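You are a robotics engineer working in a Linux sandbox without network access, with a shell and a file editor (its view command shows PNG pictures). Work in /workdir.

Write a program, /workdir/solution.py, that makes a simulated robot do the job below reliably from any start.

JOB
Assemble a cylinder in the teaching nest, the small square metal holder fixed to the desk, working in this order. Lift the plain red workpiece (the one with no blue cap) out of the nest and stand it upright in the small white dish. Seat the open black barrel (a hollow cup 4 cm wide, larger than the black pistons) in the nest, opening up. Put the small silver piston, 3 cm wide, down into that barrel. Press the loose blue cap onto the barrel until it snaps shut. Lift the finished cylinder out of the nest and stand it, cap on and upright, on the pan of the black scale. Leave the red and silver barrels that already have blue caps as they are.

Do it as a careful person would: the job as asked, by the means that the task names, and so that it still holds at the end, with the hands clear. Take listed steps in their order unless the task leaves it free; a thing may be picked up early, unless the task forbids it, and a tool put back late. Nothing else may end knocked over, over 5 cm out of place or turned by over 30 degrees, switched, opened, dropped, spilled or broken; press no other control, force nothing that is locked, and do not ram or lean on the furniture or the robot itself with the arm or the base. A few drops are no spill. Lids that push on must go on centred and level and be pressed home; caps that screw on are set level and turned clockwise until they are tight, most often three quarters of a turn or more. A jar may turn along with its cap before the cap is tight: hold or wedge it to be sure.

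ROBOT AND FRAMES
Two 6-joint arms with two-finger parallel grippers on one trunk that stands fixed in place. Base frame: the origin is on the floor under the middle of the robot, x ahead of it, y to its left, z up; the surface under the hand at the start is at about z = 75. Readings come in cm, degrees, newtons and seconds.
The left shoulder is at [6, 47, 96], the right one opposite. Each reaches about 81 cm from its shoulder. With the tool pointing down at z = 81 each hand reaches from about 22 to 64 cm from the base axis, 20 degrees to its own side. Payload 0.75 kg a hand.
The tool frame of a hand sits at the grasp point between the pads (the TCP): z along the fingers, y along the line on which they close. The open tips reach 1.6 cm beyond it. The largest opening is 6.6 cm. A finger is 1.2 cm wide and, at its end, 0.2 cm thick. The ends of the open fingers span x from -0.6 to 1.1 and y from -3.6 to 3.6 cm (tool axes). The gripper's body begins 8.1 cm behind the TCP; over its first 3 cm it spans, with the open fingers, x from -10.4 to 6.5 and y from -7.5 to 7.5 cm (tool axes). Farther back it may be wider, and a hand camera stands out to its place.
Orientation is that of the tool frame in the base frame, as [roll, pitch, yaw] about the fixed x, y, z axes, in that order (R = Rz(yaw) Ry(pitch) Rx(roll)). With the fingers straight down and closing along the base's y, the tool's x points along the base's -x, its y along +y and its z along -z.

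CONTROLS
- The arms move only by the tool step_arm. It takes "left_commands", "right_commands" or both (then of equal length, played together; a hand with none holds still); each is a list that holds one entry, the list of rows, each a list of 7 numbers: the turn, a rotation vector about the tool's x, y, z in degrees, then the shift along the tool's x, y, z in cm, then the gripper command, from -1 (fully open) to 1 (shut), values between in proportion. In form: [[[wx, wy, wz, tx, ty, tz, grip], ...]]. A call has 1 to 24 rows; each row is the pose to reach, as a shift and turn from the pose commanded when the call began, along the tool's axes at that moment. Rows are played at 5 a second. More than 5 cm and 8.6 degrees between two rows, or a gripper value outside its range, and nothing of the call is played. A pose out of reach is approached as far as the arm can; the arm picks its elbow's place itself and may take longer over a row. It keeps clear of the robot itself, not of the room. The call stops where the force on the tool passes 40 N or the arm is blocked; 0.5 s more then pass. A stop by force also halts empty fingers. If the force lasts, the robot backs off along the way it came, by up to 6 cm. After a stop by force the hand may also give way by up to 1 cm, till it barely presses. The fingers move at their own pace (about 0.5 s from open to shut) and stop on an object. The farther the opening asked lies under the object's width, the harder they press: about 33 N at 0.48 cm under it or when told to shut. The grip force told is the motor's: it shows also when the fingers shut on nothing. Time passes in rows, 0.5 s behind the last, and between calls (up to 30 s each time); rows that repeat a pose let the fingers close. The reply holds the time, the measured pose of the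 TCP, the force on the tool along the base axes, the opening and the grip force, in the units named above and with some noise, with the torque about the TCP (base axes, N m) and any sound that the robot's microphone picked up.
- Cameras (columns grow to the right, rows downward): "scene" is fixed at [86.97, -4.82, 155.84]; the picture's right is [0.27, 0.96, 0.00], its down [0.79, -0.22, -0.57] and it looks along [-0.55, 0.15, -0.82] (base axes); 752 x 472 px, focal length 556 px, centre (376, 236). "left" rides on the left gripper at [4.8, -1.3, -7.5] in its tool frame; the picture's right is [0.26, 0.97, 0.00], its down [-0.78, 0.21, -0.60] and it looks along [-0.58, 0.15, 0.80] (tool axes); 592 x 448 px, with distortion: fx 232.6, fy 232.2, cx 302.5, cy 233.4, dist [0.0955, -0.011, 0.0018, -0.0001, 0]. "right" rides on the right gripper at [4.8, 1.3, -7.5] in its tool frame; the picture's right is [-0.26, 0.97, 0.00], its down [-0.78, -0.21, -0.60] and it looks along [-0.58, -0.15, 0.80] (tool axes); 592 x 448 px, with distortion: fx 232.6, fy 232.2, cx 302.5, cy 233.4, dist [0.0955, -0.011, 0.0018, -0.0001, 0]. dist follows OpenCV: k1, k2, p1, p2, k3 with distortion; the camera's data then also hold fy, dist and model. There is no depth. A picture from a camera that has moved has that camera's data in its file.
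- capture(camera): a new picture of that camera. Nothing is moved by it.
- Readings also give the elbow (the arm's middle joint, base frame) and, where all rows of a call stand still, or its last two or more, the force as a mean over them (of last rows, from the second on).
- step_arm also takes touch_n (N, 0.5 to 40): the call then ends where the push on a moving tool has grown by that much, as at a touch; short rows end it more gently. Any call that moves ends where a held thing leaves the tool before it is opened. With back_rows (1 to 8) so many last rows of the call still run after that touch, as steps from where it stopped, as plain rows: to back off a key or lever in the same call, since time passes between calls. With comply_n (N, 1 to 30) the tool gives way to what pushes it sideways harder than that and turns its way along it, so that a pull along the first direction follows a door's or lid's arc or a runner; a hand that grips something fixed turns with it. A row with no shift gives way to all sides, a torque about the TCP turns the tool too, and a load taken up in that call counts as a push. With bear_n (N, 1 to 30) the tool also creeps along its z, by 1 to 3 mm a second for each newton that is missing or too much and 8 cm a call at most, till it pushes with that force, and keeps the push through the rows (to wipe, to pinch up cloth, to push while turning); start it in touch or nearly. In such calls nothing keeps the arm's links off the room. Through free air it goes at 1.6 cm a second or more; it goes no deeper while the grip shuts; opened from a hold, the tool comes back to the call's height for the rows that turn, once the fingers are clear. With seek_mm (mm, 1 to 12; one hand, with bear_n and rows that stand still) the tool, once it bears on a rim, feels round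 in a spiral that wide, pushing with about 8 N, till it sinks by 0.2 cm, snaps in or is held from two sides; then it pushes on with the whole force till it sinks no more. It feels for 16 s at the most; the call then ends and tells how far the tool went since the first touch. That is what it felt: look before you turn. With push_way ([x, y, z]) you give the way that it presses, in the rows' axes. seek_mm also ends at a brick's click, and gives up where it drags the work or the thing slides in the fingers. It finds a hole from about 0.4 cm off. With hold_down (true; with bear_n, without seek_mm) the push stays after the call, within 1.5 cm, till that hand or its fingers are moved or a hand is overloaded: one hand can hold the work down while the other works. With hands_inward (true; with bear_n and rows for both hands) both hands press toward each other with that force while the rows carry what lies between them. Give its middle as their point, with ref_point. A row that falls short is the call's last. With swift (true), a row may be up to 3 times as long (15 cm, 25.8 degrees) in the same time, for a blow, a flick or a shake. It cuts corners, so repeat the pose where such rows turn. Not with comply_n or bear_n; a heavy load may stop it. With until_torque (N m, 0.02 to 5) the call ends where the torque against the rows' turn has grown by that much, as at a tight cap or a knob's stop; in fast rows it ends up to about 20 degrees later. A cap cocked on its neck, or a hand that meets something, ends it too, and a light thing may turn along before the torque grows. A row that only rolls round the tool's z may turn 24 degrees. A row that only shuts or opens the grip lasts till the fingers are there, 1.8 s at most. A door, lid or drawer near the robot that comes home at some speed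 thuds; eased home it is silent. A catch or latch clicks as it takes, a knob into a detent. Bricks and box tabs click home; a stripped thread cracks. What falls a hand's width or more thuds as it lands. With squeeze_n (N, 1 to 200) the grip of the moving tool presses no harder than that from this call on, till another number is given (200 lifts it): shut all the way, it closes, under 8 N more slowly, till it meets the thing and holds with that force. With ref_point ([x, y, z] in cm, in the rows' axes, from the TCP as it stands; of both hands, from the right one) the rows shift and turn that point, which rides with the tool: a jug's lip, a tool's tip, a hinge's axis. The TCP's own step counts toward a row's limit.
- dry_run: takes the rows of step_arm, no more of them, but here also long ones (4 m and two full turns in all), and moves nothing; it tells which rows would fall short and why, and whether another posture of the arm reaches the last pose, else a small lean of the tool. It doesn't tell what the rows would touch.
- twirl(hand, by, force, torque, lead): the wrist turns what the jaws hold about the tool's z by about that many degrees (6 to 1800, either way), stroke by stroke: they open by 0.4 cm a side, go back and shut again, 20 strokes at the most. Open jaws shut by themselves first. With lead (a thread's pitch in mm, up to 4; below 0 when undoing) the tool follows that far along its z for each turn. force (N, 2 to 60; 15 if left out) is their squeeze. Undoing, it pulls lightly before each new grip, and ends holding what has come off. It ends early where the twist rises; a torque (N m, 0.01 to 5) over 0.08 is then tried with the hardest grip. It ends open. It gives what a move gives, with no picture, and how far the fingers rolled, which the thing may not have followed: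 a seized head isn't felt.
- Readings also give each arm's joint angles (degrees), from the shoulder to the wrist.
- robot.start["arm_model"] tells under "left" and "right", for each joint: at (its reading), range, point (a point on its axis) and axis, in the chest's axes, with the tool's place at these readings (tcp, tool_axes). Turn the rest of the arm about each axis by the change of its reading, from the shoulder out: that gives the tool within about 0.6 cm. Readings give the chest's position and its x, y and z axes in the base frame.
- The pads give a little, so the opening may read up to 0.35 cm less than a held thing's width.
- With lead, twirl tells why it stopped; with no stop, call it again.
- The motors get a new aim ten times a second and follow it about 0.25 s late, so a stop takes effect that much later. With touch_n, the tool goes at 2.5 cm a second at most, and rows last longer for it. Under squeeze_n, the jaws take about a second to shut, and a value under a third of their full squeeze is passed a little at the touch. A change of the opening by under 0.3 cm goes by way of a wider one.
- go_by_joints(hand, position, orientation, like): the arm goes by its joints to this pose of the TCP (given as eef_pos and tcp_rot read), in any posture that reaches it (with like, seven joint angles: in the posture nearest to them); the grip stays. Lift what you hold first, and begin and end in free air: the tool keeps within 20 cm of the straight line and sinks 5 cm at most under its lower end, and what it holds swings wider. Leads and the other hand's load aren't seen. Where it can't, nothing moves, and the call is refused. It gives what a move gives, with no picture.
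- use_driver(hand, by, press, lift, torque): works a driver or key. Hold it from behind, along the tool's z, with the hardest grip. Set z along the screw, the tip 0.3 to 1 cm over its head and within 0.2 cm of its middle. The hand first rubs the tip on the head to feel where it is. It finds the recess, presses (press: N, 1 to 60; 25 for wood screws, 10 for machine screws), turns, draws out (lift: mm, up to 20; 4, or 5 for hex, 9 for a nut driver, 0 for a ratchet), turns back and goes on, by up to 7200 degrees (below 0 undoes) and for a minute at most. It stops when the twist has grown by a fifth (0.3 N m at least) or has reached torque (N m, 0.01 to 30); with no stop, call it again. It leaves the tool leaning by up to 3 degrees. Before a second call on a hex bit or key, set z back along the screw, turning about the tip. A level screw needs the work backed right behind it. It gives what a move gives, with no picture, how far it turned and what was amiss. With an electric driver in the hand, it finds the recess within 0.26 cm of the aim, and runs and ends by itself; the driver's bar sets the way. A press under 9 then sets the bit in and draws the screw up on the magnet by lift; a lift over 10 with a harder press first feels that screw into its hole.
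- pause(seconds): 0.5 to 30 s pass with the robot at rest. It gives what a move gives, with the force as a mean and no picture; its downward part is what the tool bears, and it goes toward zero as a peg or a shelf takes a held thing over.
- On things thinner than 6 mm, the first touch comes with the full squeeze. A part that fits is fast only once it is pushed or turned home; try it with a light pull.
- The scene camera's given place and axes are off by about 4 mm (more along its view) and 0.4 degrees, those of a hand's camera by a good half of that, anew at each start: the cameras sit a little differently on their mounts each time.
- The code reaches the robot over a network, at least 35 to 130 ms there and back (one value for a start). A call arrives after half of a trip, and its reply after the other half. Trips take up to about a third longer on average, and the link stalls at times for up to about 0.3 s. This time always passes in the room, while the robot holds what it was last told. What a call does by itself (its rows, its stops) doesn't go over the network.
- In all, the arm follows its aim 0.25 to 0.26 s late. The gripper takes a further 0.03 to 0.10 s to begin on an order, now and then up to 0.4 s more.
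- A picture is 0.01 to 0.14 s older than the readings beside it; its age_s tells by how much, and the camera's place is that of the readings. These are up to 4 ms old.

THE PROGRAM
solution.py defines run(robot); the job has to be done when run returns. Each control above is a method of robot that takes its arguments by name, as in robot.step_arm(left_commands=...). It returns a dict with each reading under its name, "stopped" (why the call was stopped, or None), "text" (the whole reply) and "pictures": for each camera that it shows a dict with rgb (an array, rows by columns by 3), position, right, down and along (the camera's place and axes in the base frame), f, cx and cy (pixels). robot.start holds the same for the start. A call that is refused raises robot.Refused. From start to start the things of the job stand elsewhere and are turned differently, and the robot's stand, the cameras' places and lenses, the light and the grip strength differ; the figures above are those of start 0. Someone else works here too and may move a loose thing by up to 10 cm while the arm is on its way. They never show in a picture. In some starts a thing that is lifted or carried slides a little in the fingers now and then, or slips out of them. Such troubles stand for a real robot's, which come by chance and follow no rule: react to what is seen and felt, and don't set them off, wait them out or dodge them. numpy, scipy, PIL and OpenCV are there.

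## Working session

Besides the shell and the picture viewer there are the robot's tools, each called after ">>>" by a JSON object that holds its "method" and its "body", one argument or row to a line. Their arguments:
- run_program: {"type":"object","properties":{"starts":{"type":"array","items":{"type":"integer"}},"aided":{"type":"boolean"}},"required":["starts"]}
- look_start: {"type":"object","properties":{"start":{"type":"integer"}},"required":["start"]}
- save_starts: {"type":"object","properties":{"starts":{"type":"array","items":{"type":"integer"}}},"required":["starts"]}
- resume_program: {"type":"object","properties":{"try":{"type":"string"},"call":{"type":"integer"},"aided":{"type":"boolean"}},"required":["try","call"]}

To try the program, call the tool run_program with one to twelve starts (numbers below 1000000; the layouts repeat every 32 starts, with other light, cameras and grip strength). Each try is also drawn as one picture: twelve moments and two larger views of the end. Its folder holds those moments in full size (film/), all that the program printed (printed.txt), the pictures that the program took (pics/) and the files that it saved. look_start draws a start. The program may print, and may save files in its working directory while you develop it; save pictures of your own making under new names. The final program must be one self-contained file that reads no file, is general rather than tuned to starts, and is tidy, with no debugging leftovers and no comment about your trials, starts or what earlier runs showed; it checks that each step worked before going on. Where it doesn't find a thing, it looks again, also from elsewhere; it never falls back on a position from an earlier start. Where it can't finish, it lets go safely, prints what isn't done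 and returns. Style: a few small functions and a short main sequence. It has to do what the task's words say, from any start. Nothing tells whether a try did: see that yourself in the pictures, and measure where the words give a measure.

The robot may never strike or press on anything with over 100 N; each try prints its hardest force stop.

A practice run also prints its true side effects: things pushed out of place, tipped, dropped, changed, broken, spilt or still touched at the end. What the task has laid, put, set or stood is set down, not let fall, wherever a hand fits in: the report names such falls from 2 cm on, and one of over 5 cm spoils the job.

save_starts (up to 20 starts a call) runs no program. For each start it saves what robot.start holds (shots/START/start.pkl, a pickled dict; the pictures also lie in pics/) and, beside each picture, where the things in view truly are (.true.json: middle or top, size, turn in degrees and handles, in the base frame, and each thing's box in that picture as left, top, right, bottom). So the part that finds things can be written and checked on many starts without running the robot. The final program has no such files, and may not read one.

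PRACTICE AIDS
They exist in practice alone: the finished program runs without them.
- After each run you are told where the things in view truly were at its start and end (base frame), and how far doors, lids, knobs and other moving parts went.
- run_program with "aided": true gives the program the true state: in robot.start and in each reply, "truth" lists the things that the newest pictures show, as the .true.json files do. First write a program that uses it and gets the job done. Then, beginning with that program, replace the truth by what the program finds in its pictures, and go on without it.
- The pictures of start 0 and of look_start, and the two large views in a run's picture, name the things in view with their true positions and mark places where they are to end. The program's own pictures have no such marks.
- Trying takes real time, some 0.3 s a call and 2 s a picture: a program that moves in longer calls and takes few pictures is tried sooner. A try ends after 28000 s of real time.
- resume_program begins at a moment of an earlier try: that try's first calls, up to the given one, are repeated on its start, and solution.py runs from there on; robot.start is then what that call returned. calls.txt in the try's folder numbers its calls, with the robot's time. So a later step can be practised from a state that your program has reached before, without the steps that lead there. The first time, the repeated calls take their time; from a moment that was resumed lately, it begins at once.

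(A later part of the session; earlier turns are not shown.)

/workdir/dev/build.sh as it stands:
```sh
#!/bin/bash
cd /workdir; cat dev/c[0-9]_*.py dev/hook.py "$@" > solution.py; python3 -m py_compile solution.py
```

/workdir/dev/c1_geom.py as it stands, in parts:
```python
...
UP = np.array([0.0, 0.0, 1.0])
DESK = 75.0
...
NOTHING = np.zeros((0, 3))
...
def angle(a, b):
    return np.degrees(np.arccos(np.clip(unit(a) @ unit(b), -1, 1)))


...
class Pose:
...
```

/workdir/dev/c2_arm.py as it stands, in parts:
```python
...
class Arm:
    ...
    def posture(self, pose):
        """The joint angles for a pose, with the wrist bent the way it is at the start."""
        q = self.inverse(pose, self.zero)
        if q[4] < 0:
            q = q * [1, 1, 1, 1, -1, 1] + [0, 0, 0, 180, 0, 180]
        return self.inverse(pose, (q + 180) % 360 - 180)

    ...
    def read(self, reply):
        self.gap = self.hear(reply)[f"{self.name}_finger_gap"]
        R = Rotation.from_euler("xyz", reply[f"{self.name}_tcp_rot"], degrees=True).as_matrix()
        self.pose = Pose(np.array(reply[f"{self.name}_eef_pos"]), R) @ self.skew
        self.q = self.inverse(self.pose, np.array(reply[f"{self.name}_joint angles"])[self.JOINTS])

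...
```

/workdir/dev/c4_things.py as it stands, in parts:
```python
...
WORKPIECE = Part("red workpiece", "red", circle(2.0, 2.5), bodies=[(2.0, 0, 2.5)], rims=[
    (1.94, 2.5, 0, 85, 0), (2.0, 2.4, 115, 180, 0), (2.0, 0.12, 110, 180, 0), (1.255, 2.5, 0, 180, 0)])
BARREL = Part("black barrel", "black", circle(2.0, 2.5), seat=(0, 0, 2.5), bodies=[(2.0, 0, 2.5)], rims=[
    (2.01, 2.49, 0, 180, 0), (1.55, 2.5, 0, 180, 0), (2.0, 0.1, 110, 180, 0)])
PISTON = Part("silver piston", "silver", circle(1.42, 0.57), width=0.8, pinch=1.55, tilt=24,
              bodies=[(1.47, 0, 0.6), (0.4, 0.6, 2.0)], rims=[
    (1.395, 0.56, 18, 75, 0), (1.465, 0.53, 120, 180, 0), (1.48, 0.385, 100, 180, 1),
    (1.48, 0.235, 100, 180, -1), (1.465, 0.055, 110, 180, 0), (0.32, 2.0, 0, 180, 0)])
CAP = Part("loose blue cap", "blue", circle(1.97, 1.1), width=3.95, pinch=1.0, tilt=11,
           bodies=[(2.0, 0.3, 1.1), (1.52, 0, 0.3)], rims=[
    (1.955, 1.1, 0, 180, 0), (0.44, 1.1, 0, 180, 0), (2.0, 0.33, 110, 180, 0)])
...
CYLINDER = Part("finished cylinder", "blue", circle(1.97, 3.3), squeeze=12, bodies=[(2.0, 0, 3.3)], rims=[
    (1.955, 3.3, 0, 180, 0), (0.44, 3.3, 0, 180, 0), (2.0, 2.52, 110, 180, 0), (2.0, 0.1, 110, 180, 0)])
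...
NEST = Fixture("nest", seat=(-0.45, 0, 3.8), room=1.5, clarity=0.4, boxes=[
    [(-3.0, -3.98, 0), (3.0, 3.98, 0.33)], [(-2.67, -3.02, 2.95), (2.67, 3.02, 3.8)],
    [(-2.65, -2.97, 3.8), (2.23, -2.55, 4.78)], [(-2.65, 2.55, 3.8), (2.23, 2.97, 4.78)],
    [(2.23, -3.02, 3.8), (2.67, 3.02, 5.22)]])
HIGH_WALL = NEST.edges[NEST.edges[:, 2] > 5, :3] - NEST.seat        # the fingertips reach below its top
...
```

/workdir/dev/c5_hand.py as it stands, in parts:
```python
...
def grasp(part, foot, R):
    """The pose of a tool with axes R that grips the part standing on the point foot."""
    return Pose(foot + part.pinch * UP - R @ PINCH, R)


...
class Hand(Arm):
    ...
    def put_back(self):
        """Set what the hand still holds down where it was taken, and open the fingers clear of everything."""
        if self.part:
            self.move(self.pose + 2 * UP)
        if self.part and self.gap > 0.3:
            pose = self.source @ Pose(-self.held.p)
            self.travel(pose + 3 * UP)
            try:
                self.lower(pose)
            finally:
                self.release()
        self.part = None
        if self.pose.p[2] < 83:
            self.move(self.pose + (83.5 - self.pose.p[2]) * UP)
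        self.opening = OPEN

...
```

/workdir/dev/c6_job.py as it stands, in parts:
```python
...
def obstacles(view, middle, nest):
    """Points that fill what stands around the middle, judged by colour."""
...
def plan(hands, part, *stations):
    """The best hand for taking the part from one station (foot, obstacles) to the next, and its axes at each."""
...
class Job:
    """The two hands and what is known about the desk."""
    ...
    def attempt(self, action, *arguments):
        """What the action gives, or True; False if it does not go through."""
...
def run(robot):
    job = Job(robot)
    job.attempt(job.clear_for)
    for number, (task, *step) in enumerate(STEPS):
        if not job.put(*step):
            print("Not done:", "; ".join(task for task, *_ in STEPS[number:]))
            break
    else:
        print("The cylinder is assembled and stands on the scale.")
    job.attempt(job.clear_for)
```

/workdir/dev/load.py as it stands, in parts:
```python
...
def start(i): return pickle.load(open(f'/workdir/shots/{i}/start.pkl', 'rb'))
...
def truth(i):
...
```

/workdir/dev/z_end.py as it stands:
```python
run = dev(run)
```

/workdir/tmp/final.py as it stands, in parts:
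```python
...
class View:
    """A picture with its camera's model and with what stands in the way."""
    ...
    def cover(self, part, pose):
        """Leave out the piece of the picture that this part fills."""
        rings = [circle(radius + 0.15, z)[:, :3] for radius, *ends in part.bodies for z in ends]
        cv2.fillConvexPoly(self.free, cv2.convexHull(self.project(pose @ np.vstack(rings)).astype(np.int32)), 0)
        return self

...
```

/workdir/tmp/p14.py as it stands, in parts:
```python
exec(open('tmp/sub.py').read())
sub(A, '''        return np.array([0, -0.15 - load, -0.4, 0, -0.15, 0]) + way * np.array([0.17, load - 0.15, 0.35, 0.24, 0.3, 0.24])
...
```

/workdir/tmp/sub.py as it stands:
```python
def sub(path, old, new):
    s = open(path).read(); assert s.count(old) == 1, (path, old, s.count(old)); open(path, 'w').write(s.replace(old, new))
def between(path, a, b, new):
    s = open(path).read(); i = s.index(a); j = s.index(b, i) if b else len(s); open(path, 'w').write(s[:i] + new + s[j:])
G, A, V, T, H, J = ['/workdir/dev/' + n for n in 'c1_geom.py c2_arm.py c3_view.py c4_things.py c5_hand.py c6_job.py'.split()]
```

```bash
cd /workdir && python3 - <<'EOF'
exec(open('tmp/sub.py').read())
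sub(H,'''            pose = self.source @ Pose(-self.held.p)
''','''            pose = self.source @ Pose(-self.held.p)
            if self.source.p[2] > DESK + 3:
                pose += NEST.seat[0] * np.eye(3)[0]         # clear of the nest's high wall
''')
sub(J,'''        print("The cylinder is assembled and stands on the scale.")
    job.attempt(job.clear_for)''','''        print("The cylinder is assembled and stands on the scale.")
    if not any(job.attempt(job.clear_for) for _ in range(3)):
        print("Not done: take the hands clear")''')
EOF
cat > tmp/g2.py <<'EOF'
exec(open('dev/load.py').read())
from multiprocessing import Pool
class Fake: Refused=KeyError
def one(i):
    r=Fake(); r.start=start(i); job=Job(r); out=[]; T=truth(i)
    view=View(r.start['pictures']['scene']); job.before=view
    N=np.array(T['teaching nest on the desk top']['top']); job.nest=N
    foot=lambda n,z: np.r_[T[n]['centre'][:2],z] if n in T else None
    def near(part,p): return obstacles(View(r.start['pictures']['scene']).cover(part,Pose(p)),p,N)
    dish=foot('white weighing dish',75.4); bar=foot('black cylinder barrel',75.2); pis=N*[1,1,0]+[11.2,-2,75.2]; cap=N*[1,1,0]+[16.5,-17.5,75.2]; sc=N*[1,1,0]+[8.5,19.5,76.8]
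    steps=[(WORKPIECE,(N,N+HIGH_WALL),(dish,obstacles(view,dish,N))),(BARREL,(bar,near(BARREL,bar)),(N,NOTHING)),(PISTON,(pis,near(PISTON,pis)),(N+2.5*UP,NOTHING)),(CAP,(cap,near(CAP,cap)),(N+2.5*UP,NOTHING)),(CYLINDER,(N,N+HIGH_WALL),(sc,obstacles(view,sc,N)))]
    for part,*st in steps:
        try:
            hand,*Rs=plan(job.hands,part,*st)
            s=''
            for R,(p,_) in zip(Rs,st):
                q=hand.posture(grasp(part,p,R)); s+=f' {angle(R[:,2],-UP):2.0f}/{q[2]:3.0f}/{q[4]:2.0f}'
            out.append(hand.name[0]+s)
        except Exception as e: out.append(str(e)[:20])
    return i,N[:2],out
with Pool(2) as p:
    for i,N,o in sorted(p.map(one,range(32)),key=lambda r:tuple(r[1])): print(f'{i:2d}',N,' | '.join(o))
EOF
OMP_NUM_THREADS=1 OPENBLAS_NUM_THREADS=1 timeout 570 python3 tmp/g2.py 2>&1 | tail -34
```

```text
 9 [43.5 -1.5] r 16/ 65/53 16/ 68/47 | r 34/ 59/33 34/ 82/34 | r 40/ 64/34 16/ 65/54 | r 28/ 74/31 17/ 67/52 | l 22/ 64/47 22/ 90/31
12 [43.5 -1.5] r 22/ 70/48 22/ 87/48 | r 16/ 87/37 16/ 66/52 | r 40/ 64/34 16/ 65/54 | r 28/ 74/31 17/ 67/52 | l 22/ 64/47 22/ 90/31
15 [43.5 -1.5] l 22/ 64/47 22/121/28 | r 16/ 84/39 16/ 67/52 | r 40/ 64/34 16/ 66/54 | r 28/ 74/31 17/ 67/52 | l 22/ 64/47 22/ 90/31
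23 [43.5 -1.5] l 22/ 64/47 22/121/28 | r 28/ 62/36 28/ 82/31 | r 40/ 64/34 16/ 65/54 | r 28/ 74/31 17/ 67/52 | l 22/ 64/47 22/ 90/31
30 [43.5 -1.5] r 28/ 77/40 28/ 69/33 | r 16/ 87/37 16/ 66/52 | r 40/ 64/34 16/ 65/54 | r 28/ 74/31 17/ 67/52 | l 22/ 64/47 22/ 90/31
19 [43.5  3.5] l 10/ 63/60 10/120/29 | r 28/ 82/34 28/ 68/37 | l 40/ 58/37 16/ 72/51 | r 40/ 72/31 29/ 68/37 | l 16/ 72/50 16/ 91/38
27 [43.5  3.5] l 16/ 72/50 16/132/30 | r 28/ 90/31 28/ 68/37 | l 34/ 58/33 10/ 63/62 | r 40/ 72/31 29/ 68/37 | l 16/ 72/50 16/ 91/38
 1 [48.5 -6.5] r 16/ 67/52 16/ 71/46 | r 16/ 80/41 16/ 67/51 | r 40/ 61/36 16/ 66/54 | r 28/ 65/36 17/ 68/51 | l 40/ 58/31 40/ 79/31
 2 [48.5 -6.5] r 22/ 74/42 22/ 62/43 | r 16/ 78/43 16/ 67/51 | r 40/ 61/36 16/ 66/54 | r 28/ 65/36 17/ 68/51 | l 40/ 58/31 40/ 79/31
 3 [48.5 -6.5] r 16/ 67/52 16/ 86/38 | r 16/ 79/42 16/ 67/51 | r 40/ 61/36 16/ 66/54 | r 28/ 66/33 17/ 68/51 | l 40/ 58/31 40/ 79/31
 8 [48.5 -6.5] r 28/ 81/33 28/ 62/36 | r 16/ 71/46 16/ 67/51 | r 40/ 61/36 16/ 66/54 | r 28/ 66/33 17/ 68/51 | l 40/ 58/31 40/ 79/31
10 [48.5 -6.5] l 40/ 58/31 40/123/35 | r 16/ 65/51 16/ 67/51 | r 40/ 61/36 16/ 66/54 | r 34/ 66/36 23/ 76/41 | l 40/ 58/31 40/ 79/31
16 [48.5 -6.5] l 40/ 58/31 40/123/35 | r 40/ 52/31 40/ 87/30 | r 40/ 61/36 16/ 66/54 | r 28/ 66/33 17/ 68/51 | l 40/ 58/31 40/ 79/31
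21 [48.5 -6.5] l 40/ 58/31 40/116/35 | r 16/ 79/42 16/ 67/51 | r 40/ 61/36 16/ 66/54 | r 28/ 66/33 17/ 68/51 | l 40/ 58/31 40/ 79/31
25 [48.5 -6.5] r 16/ 67/52 16/ 80/41 | r 16/ 74/44 16/ 67/51 | r 40/ 61/36 16/ 66/54 | r 28/ 66/33 17/ 68/51 | l 40/ 58/31 40/ 79/31
 5 [48.5 -1.5] r 22/ 60/49 22/ 85/32 | r 22/ 76/36 22/ 62/47 | r 52/ 57/33 28/ 69/39 | r 34/ 64/30 23/ 62/47 | l 34/ 67/33 34/ 83/32
 7 [48.5 -1.5] r 28/ 69/39 28/ 75/32 | r 22/ 77/36 22/ 61/47 | r 52/ 57/33 28/ 69/39 | r 34/ 64/30 23/ 62/47 | l 34/ 67/33 34/ 83/32
11 [48.5 -1.5] l 34/ 67/33 34/109/33 | r 22/ 80/34 22/ 62/47 | r 52/ 57/33 28/ 69/39 | r 34/ 64/30 23/ 62/47 | l 34/ 67/33 34/ 83/32
13 [48.5 -1.5] r 22/ 60/49 22/ 89/32 | r 22/ 79/35 22/ 62/47 | r 40/ 54/29 16/ 50/62 | r 34/ 64/30 23/ 62/47 | l 34/ 67/33 34/ 83/32
17 [48.5 -1.5] r 28/ 69/39 28/ 71/32 | r 40/ 59/27 40/ 76/33 | r 52/ 57/33 28/ 69/39 | r 34/ 64/30 23/ 62/47 | l 34/ 67/33 34/ 83/32
18 [48.5 -1.5] l 34/ 67/33 34/124/31 | r 22/ 77/36 22/ 62/47 | r 52/ 57/33 28/ 69/39 | r 34/ 64/30 23/ 63/47 | l 34/ 67/33 34/ 83/32
28 [48.5 -1.5] l 34/ 67/33 34/128/31 | r 22/110/26 22/ 62/47 | r 52/ 57/33 28/ 69/39 | r 34/ 64/30 23/ 63/47 | l 34/ 67/33 34/ 83/32
 0 [48.5  3.5] l 22/ 67/46 22/103/29 | r 34/ 69/28 34/ 63/32 | l 46/ 55/23 22/ 67/47 | r 46/ 59/33 35/ 64/32 | l 22/ 67/46 22/ 84/34
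 4 [48.5  3.5] l 22/ 66/46 22/121/28 | r 34/ 68/36 34/ 63/32 | l 46/ 55/23 22/ 67/47 | r 46/ 59/33 35/ 64/32 | l 22/ 66/46 22/ 84/34
20 [48.5  3.5] l 22/ 66/46 22/127/27 | r 34/ 69/29 34/ 63/33 | l 46/ 55/23 22/ 67/47 | r 46/ 59/33 35/ 64/32 | l 22/ 66/46 22/ 84/34
22 [48.5  3.5] l 22/ 66/46 22/119/29 | r 34/ 65/38 34/ 63/33 | l 46/ 55/23 22/ 67/47 | r 46/ 59/33 35/ 64/32 | l 22/ 66/46 22/ 84/34
24 [48.5  3.5] l 22/ 67/46 22/104/29 | r 34/ 96/36 34/ 63/33 | l 46/ 55/23 22/ 67/47 | r 40/ 61/26 29/ 55/44 | l 22/ 67/46 22/ 84/34
26 [48.5  3.5] l 22/ 67/46 22/120/29 | r 34/ 71/35 34/ 63/33 | l 46/ 55/23 22/ 67/47 | r 46/ 59/33 35/ 64/32 | l 22/ 67/46 22/ 84/34
31 [48.5  3.5] l 22/ 66/46 22/ 89/32 | r 34/ 82/31 34/ 63/33 | l 46/ 55/23 22/ 67/47 | r 46/ 59/33 35/ 64/32 | l 22/ 66/46 22/ 84/34
 6 [53.5 -6.5] r 28/ 68/39 28/ 86/33 | r 28/ 69/33 28/ 69/36 | r 46/ 56/23 22/ 60/50 | r 40/ 59/26 29/ 70/37 | l 46/ 49/29 46/ 69/32
14 [53.5 -6.5] r 28/ 68/39 28/ 81/35 | r 28/ 67/41 28/ 70/36 | r 46/ 56/23 22/ 60/50 | r 46/ 57/34 35/ 76/30 | l 46/ 50/29 46/ 69/32
29 [53.5 -6.5] r 28/ 68/39 28/ 75/32 | r 28/ 68/35 28/ 70/36 | r 46/ 56/23 22/ 60/50 | r 34/ 53/33 23/ 62/48 | l 46/ 49/29 46/ 69/32
```

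```bash
cd /workdir && dev/build.sh dev/z_end.py
```

```text
(no output)
```

>>> {"method": "run_program", "body": {
  "starts": [29,61,38,21,24,22],
  "aided": true
}}

```text
start 29: the program ran to its end; ended at 378 s after 223 calls; force stops 0; side effects: none; picture: runs/043_start29/film.png
truly, at the start (base frame, cm): red workpiece middle [53.5, -6.5, 80.0], turned -90.0 degrees; white weighing dish top [40.9, 2.8, 75.2], turned -147.0 degrees; black cylinder barrel middle [63.5, -22.7, 76.2], turned 106.0 degrees; teaching nest on the desk top [53.5, -6.5, 78.8], turned -90.0 degrees; silver piston middle [64.7, -8.5, 76.4], turned -90.0 degrees; black cylinder barrel top [63.5, -22.7, 75.3], turned 106.0 degrees; parts scale pan top [63.8, 13.0, 76.8], turned -90.0 degrees; white weighing dish middle [40.9, 2.8, 75.6], turned -147.0 degrees; parts scale tare button middle [53.4, 7.5, 76.9], slid to -0.0 (shut 0.0, open 0.2); marker pen middle [59.0, 0.0, 75.9], turned -2.0 degrees; blue barrel cap middle [55.0, -16.0, 77.8], turned -90.0 degrees; parts scale middle [62.0, 13.0, 75.9], turned -90.0 degrees; blue barrel cap middle [55.0, -24.0, 77.8], turned -90.0 degrees; silver cylinder barrel middle [55.0, -16.0, 76.2], turned -90.0 degrees; red cylinder barrel middle [55.0, -24.0, 76.2], turned -90.0 degrees; yellow piston tray middle [67.0, -11.0, 75.8], turned -90.0 degrees
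truly, at the end (base frame, cm): red workpiece middle [41.2, 3.2, 76.6], turned -60.0 degrees; white weighing dish top [41.0, 2.9, 75.2], turned -147.0 degrees; black cylinder barrel middle [61.4, 12.2, 78.0], turned 94.0 degrees; teaching nest on the desk top [53.5, -6.5, 78.8], turned -90.0 degrees; black cylinder barrel top [61.4, 12.2, 77.1], turned 94.0 degrees; parts scale pan top [63.8, 13.0, 76.8], turned -90.0 degrees; blue barrel cap middle [55.0, -24.0, 77.8], turned -90.0 degrees; red cylinder barrel middle [55.0, -24.0, 76.2], turned -90.0 degrees; blue barrel cap middle [55.0, -16.0, 77.8], turned -90.0 degrees; grey workpiece pallet middle [59.5, -40.0, 75.6], turned -90.0 degrees; silver cylinder barrel middle [55.0, -16.0, 76.2], turned -90.0 degrees; parts scale tare button middle [53.4, 7.5, 76.9], slid to -0.0 (shut 0.0, open 0.2); blue barrel cap middle [61.4, 12.2, 79.6], turned -80.0 degrees; white weighing dish middle [41.0, 2.9, 75.6], turned -147.0 degrees; parts scale middle [62.0, 13.0, 75.9], turned -90.0 degrees; cross screwdriver middle [53.5, -64.0, 76.5], turned -87.0 degrees
truly, parts that move: parts scale tare button slides from 0 (shut) to 2 (open) mm: -0 at the start, -0 to -0 on the way, -0 at the end; feed key slides from 0 (shut) to 2 (open) mm: -0 at the start, -0 to -0 on the way, -0 at the end
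The cylinder is assembled and stands on the scale.

start 61: the program ran to its end; ended at 319 s after 189 calls; force stops 0; side effects: none; picture: runs/043_start61/film.png
truly, at the start (base frame, cm): red workpiece middle [53.5, -6.5, 80.0], turned -90.0 degrees; white weighing dish top [40.9, 2.8, 75.2], turned -147.0 degrees; black cylinder barrel middle [63.5, -22.7, 76.2], turned 106.0 degrees; teaching nest on the desk top [53.5, -6.5, 78.8], turned -90.0 degrees; silver piston middle [64.7, -8.5, 76.4], turned -90.0 degrees; black cylinder barrel top [63.5, -22.7, 75.3], turned 106.0 degrees; parts scale pan top [63.8, 13.0, 76.8], turned -90.0 degrees; blue barrel cap middle [55.0, -24.0, 77.8], turned -90.0 degrees; red cylinder barrel middle [55.0, -24.0, 76.2], turned -90.0 degrees; blue barrel cap middle [55.0, -16.0, 77.8], turned -90.0 degrees; silver cylinder barrel middle [55.0, -16.0, 76.2], turned -90.0 degrees; grey workpiece pallet middle [59.5, -40.0, 75.6], turned -90.0 degrees; white weighing dish middle [40.9, 2.8, 75.6], turned -147.0 degrees; blue barrel cap middle [70.0, -24.0, 75.5], turned -90.0 degrees; parts scale tare button middle [53.4, 7.5, 76.9], slid to -0.0 (shut 0.0, open 0.2); feed key middle [73.9, -38.0, 78.4], slid to -0.0 (shut 0.0, open 0.2)
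truly, at the end (base frame, cm): red workpiece middle [41.2, 3.2, 76.6], turned -77.0 degrees; white weighing dish top [41.0, 3.0, 75.2], turned -147.0 degrees; black cylinder barrel middle [61.3, 11.4, 78.0], turned 93.0 degrees; teaching nest on the desk top [53.5, -6.5, 78.8], turned -90.0 degrees; black cylinder barrel top [61.3, 11.4, 77.1], turned 93.0 degrees; parts scale pan top [63.8, 13.0, 76.8], turned -90.0 degrees; blue barrel cap middle [55.0, -24.0, 77.8], turned -90.0 degrees; red cylinder barrel middle [55.0, -24.0, 76.2], turned -90.0 degrees; blue barrel cap middle [55.0, -16.0, 77.8], turned -90.0 degrees; grey workpiece pallet middle [59.5, -40.0, 75.6], turned -90.0 degrees; silver cylinder barrel middle [55.0, -16.0, 76.2], turned -90.0 degrees; parts scale tare button middle [53.4, 7.5, 76.9], slid to -0.0 (shut 0.0, open 0.2); blue barrel cap middle [61.3, 11.4, 79.6], turned -80.0 degrees; white weighing dish middle [41.0, 3.0, 75.6], turned -147.0 degrees; parts scale middle [62.0, 13.0, 75.9], turned -90.0 degrees; cross screwdriver middle [53.5, -64.0, 76.5], turned -87.0 degrees
truly, parts that move: parts scale tare button slides from 0 (shut) to 2 (open) mm: -0 at the start, -0 to -0 on the way, -0 at the end; feed key slides from 0 (shut) to 2 (open) mm: -0 at the start, -0 to -0 on the way, -0 at the end
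The cylinder is assembled and stands on the scale.

start 38: the program ran to its end; ended at 320 s after 182 calls; force stops 0; side effects: none; picture: runs/043_start38/film.png
truly, at the start (base frame, cm): red workpiece middle [53.1, -6.2, 80.0], turned 115.0 degrees; white weighing dish top [45.3, -6.7, 75.2], turned -111.0 degrees; black cylinder barrel middle [63.8, -23.0, 76.2], turned -134.0 degrees; teaching nest on the desk top [53.5, -6.5, 78.8], turned -90.0 degrees; silver piston middle [64.7, -8.5, 76.4], turned -90.0 degrees; black cylinder barrel top [63.8, -23.0, 75.3], turned -134.0 degrees; parts scale pan top [63.8, 13.0, 76.8], turned -90.0 degrees; parts scale tare button middle [53.4, 7.5, 76.9], slid to -0.0 (shut 0.0, open 0.2); white weighing dish middle [45.3, -6.7, 75.6], turned -111.0 degrees; marker pen middle [59.0, 0.0, 75.9], turned -2.0 degrees; parts scale middle [62.0, 13.0, 75.9], turned -90.0 degrees; blue barrel cap middle [55.0, -16.0, 77.8], turned -90.0 degrees; blue barrel cap middle [55.0, -24.0, 77.8], turned -90.0 degrees; silver cylinder barrel middle [55.0, -16.0, 76.2], turned -90.0 degrees; red cylinder barrel middle [55.0, -24.0, 76.2], turned -90.0 degrees
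truly, at the end (base frame, cm): red workpiece middle [45.5, -6.3, 76.6], turned 104.0 degrees; white weighing dish top [45.4, -6.5, 75.2], turned -111.0 degrees; black cylinder barrel middle [62.9, 12.8, 78.0], turned -145.0 degrees; teaching nest on the desk top [53.5, -6.5, 78.8], turned -90.0 degrees; black cylinder barrel top [62.9, 12.8, 77.1], turned -145.0 degrees; parts scale pan top [63.8, 13.0, 76.8], turned -90.0 degrees; blue barrel cap middle [55.0, -24.0, 77.8], turned -90.0 degrees; red cylinder barrel middle [55.0, -24.0, 76.2], turned -90.0 degrees; blue barrel cap middle [55.0, -16.0, 77.8], turned -90.0 degrees; grey workpiece pallet middle [59.5, -40.0, 75.6], turned -90.0 degrees; silver cylinder barrel middle [55.0, -16.0, 76.2], turned -90.0 degrees; white weighing dish middle [45.4, -6.5, 75.6], turned -111.0 degrees; parts scale tare button middle [53.4, 7.5, 76.9], slid to -0.0 (shut 0.0, open 0.2); blue barrel cap middle [62.9, 12.8, 79.6], turned -84.0 degrees; parts scale middle [62.0, 13.0, 75.9], turned -90.0 degrees; cross screwdriver middle [53.5, -64.0, 76.5], turned -87.0 degrees
truly, parts that move: parts scale tare button slides from 0 (shut) to 2 (open) mm: -0 at the start, -0 to -0 on the way, -0 at the end; feed key slides from 0 (shut) to 2 (open) mm: -0 at the start, -0 to -0 on the way, -0 at the end
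The cylinder is assembled and stands on the scale.

start 21: the program ran to its end; ended at 337 s after 191 calls; force stops 0; side effects: none; picture: runs/043_start21/film.png
truly, at the start (base frame, cm): red workpiece middle [48.5, -6.5, 80.0], turned -90.0 degrees; white weighing dish top [38.0, 15.1, 75.2], turned 139.0 degrees; black cylinder barrel middle [57.3, -24.8, 76.2], turned 59.0 degrees; teaching nest on the desk top [48.5, -6.5, 78.8], turned -90.0 degrees; silver piston middle [59.7, -8.5, 76.4], turned -90.0 degrees; black cylinder barrel top [57.3, -24.8, 75.3], turned 59.0 degrees; parts scale pan top [58.8, 13.0, 76.8], turned -90.0 degrees; white weighing dish middle [38.0, 15.1, 75.6], turned 139.0 degrees; parts scale tare button middle [48.4, 7.5, 76.9], slid to -0.0 (shut 0.0, open 0.2); marker pen middle [54.0, 0.0, 75.9], turned -2.0 degrees; parts scale middle [57.0, 13.0, 75.9], turned -90.0 degrees; blue barrel cap middle [50.0, -24.0, 77.8], turned -90.0 degrees; blue barrel cap middle [50.0, -16.0, 77.8], turned -90.0 degrees; red cylinder barrel middle [50.0, -24.0, 76.2], turned -90.0 degrees; silver cylinder barrel middle [50.0, -16.0, 76.2], turned -90.0 degrees; grey workpiece pallet middle [54.5, -40.0, 75.6], turned -90.0 degrees
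truly, at the end (base frame, cm): red workpiece middle [38.3, 15.1, 76.6], turned -145.0 degrees; white weighing dish top [38.1, 15.0, 75.2], turned 139.0 degrees; black cylinder barrel middle [56.9, 12.9, 78.0], turned 97.0 degrees; teaching nest on the desk top [48.5, -6.5, 78.8], turned -90.0 degrees; black cylinder barrel top [56.9, 12.9, 77.1], turned 97.0 degrees; parts scale pan top [58.8, 13.0, 76.8], turned -90.0 degrees; blue barrel cap middle [50.0, -24.0, 77.8], turned -90.0 degrees; red cylinder barrel middle [50.0, -24.0, 76.2], turned -90.0 degrees; white weighing dish middle [38.1, 15.0, 75.6], turned 139.0 degrees; grey workpiece pallet middle [54.5, -40.0, 75.6], turned -90.0 degrees; blue barrel cap middle [50.0, -16.0, 77.8], turned -90.0 degrees; silver cylinder barrel middle [50.0, -16.0, 76.2], turned -90.0 degrees; blue barrel cap middle [56.9, 12.9, 79.6], turned -43.0 degrees; parts scale tare button middle [48.4, 7.5, 76.9], slid to -0.0 (shut 0.0, open 0.2); parts scale middle [57.0, 13.0, 75.9], turned -90.0 degrees; cross screwdriver middle [48.5, -64.0, 76.5], turned -87.0 degrees
truly, parts that move: parts scale tare button slides from 0 (shut) to 2 (open) mm: -0 at the start, -0 to -0 on the way, -0 at the end; feed key slides from 0 (shut) to 2 (open) mm: -0 at the start, -0 to -0 on the way, -0 at the end
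The cylinder is assembled and stands on the scale.

start 24: the program ran to its end; ended at 439 s after 226 calls; force stops 0; side effects: none; picture: runs/043_start24/film.png
truly, at the start (base frame, cm): red workpiece middle [48.5, 3.5, 80.0], turned -90.0 degrees; white weighing dish top [37.5, 10.4, 75.2], turned -126.0 degrees; black cylinder barrel middle [44.4, -11.7, 76.2], turned -101.0 degrees; teaching nest on the desk top [48.5, 3.5, 78.8], turned -90.0 degrees; silver piston middle [59.7, 1.5, 76.4], turned -90.0 degrees; black cylinder barrel top [44.4, -11.7, 75.3], turned -101.0 degrees; parts scale pan top [58.8, 23.0, 76.8], turned -90.0 degrees; blue barrel cap middle [50.0, -14.0, 77.8], turned -90.0 degrees; blue barrel cap middle [50.0, -6.0, 77.8], turned -90.0 degrees; red cylinder barrel middle [50.0, -14.0, 76.2], turned -90.0 degrees; silver cylinder barrel middle [50.0, -6.0, 76.2], turned -90.0 degrees; white weighing dish middle [37.5, 10.4, 75.6], turned -126.0 degrees; parts scale tare button middle [48.4, 17.5, 76.9], slid to -0.0 (shut 0.0, open 0.2); marker pen middle [54.0, 10.0, 75.9], turned -2.0 degrees; grey workpiece pallet middle [54.5, -30.0, 75.6], turned -90.0 degrees; parts scale middle [57.0, 23.0, 75.9], turned -90.0 degrees
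truly, at the end (base frame, cm): red workpiece middle [38.1, 9.8, 76.6], turned -141.0 degrees; white weighing dish top [37.7, 10.1, 75.2], turned -126.0 degrees; black cylinder barrel middle [56.5, 21.4, 78.0], turned -41.0 degrees; teaching nest on the desk top [48.5, 3.5, 78.8], turned -90.0 degrees; black cylinder barrel top [56.5, 21.4, 77.1], turned -41.0 degrees; parts scale pan top [58.8, 23.0, 76.8], turned -90.0 degrees; parts scale tare button middle [48.4, 17.5, 76.9], slid to -0.0 (shut 0.0, open 0.2); grey workpiece pallet middle [54.5, -30.0, 75.6], turned -90.0 degrees; blue barrel cap middle [56.5, 21.4, 79.6], turned -35.0 degrees; blue barrel cap middle [50.0, -14.0, 77.8], turned -90.0 degrees; cross screwdriver middle [48.5, -54.0, 76.5], turned -87.0 degrees; parts scale middle [57.0, 23.0, 75.9], turned -90.0 degrees; red cylinder barrel middle [50.0, -14.0, 76.2], turned -90.0 degrees; white weighing dish middle [37.7, 10.1, 75.6], turned -126.0 degrees; blue barrel cap middle [50.0, -6.0, 77.8], turned -90.0 degrees; marker pen middle [54.0, 10.0, 75.9], turned -2.0 degrees
truly, parts that move: parts scale tare button slides from 0 (shut) to 2 (open) mm: -0 at the start, -0 to -0 on the way, -0 at the end; swing key slides from 0 (shut) to 2 (open) mm: -0 at the start, -0 to -0 on the way, -0 at the end; test key slides from 0 (shut) to 2 (open) mm: -0 at the start, -0 to -0 on the way, -0 at the end; feed key slides from 0 (shut) to 2 (open) mm: -0 at the start, -0 to -0 on the way, -0 at the end
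The cylinder is assembled and stands on the scale.

start 22: the program ran to its end; ended at 329 s after 186 calls; force stops 0; side effects: none; picture: runs/043_start22/film.png
truly, at the start (base frame, cm): red workpiece middle [48.5, 3.5, 80.0], turned -90.0 degrees; white weighing dish top [39.8, 24.2, 75.2], turned 59.0 degrees; black cylinder barrel middle [58.6, -11.2, 76.2], turned -168.0 degrees; teaching nest on the desk top [48.5, 3.5, 78.8], turned -90.0 degrees; silver piston middle [59.7, 1.5, 76.4], turned -90.0 degrees; black cylinder barrel top [58.6, -11.2, 75.3], turned -168.0 degrees; parts scale pan top [58.8, 23.0, 76.8], turned -90.0 degrees; white weighing dish middle [39.8, 24.2, 75.6], turned 59.0 degrees; parts scale tare button middle [48.4, 17.5, 76.9], slid to -0.0 (shut 0.0, open 0.2); blue barrel cap middle [50.0, -14.0, 77.8], turned -90.0 degrees; blue barrel cap middle [50.0, -6.0, 77.8], turned -90.0 degrees; red cylinder barrel middle [50.0, -14.0, 76.2], turned -90.0 degrees; silver cylinder barrel middle [50.0, -6.0, 76.2], turned -90.0 degrees; marker pen middle [54.0, 10.0, 75.9], turned -2.0 degrees; parts scale middle [57.0, 23.0, 75.9], turned -90.0 degrees; grey workpiece pallet middle [54.5, -30.0, 75.6], turned -90.0 degrees
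truly, at the end (base frame, cm): red workpiece middle [40.0, 24.4, 76.6], turned -50.0 degrees; white weighing dish top [39.8, 24.2, 75.2], turned 59.0 degrees; black cylinder barrel middle [58.2, 22.6, 78.0], turned -174.0 degrees; teaching nest on the desk top [48.5, 3.5, 78.8], turned -90.0 degrees; black cylinder barrel top [58.2, 22.6, 77.1], turned -174.0 degrees; parts scale pan top [58.8, 23.0, 76.8], turned -90.0 degrees; white weighing dish middle [39.8, 24.2, 75.6], turned 59.0 degrees; parts scale tare button middle [48.4, 17.5, 76.9], slid to -0.0 (shut 0.0, open 0.2); grey workpiece pallet middle [54.5, -30.0, 75.6], turned -90.0 degrees; blue barrel cap middle [58.2, 22.6, 79.6], turned -86.0 degrees; cross screwdriver middle [48.5, -54.0, 76.5], turned -87.0 degrees; blue barrel cap middle [50.0, -14.0, 77.8], turned -90.0 degrees; parts scale middle [57.0, 23.0, 75.9], turned -90.0 degrees; red cylinder barrel middle [50.0, -14.0, 76.2], turned -90.0 degrees; marker pen middle [54.0, 10.0, 75.9], turned -2.0 degrees; blue barrel cap middle [50.0, -6.0, 77.8], turned -90.0 degrees
truly, parts that move: parts scale tare button slides from 0 (shut) to 2 (open) mm: -0 at the start, -0 to -0 on the way, -0 at the end; feed key slides from 0 (shut) to 2 (open) mm: -0 at the start, -0 to -0 on the way, -0 at the end
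The cylinder is assembled and stands on the scale.
```

```bash
cd /workdir && mkdir -p dev/old/v043 && cp dev/c[1-6]*.py dev/old/v043/ && cat dev/final.sh && sh dev/final.sh; python3 tmp/lint.py solution.py; wc -l solution.py; awk 'length>120' solution.py | wc -l
```

```text
#!/bin/bash
cd /workdir; cat dev/c[0-9]_*.py | grep -v '^ *note(' > "${1:-solution.py}"; python3 -m py_compile "${1:-solution.py}"
long fit 25
long likeness 23
unused def run
unused var outline eye
unused var locate reach
unused var locate reach
1297 solution.py
0
```

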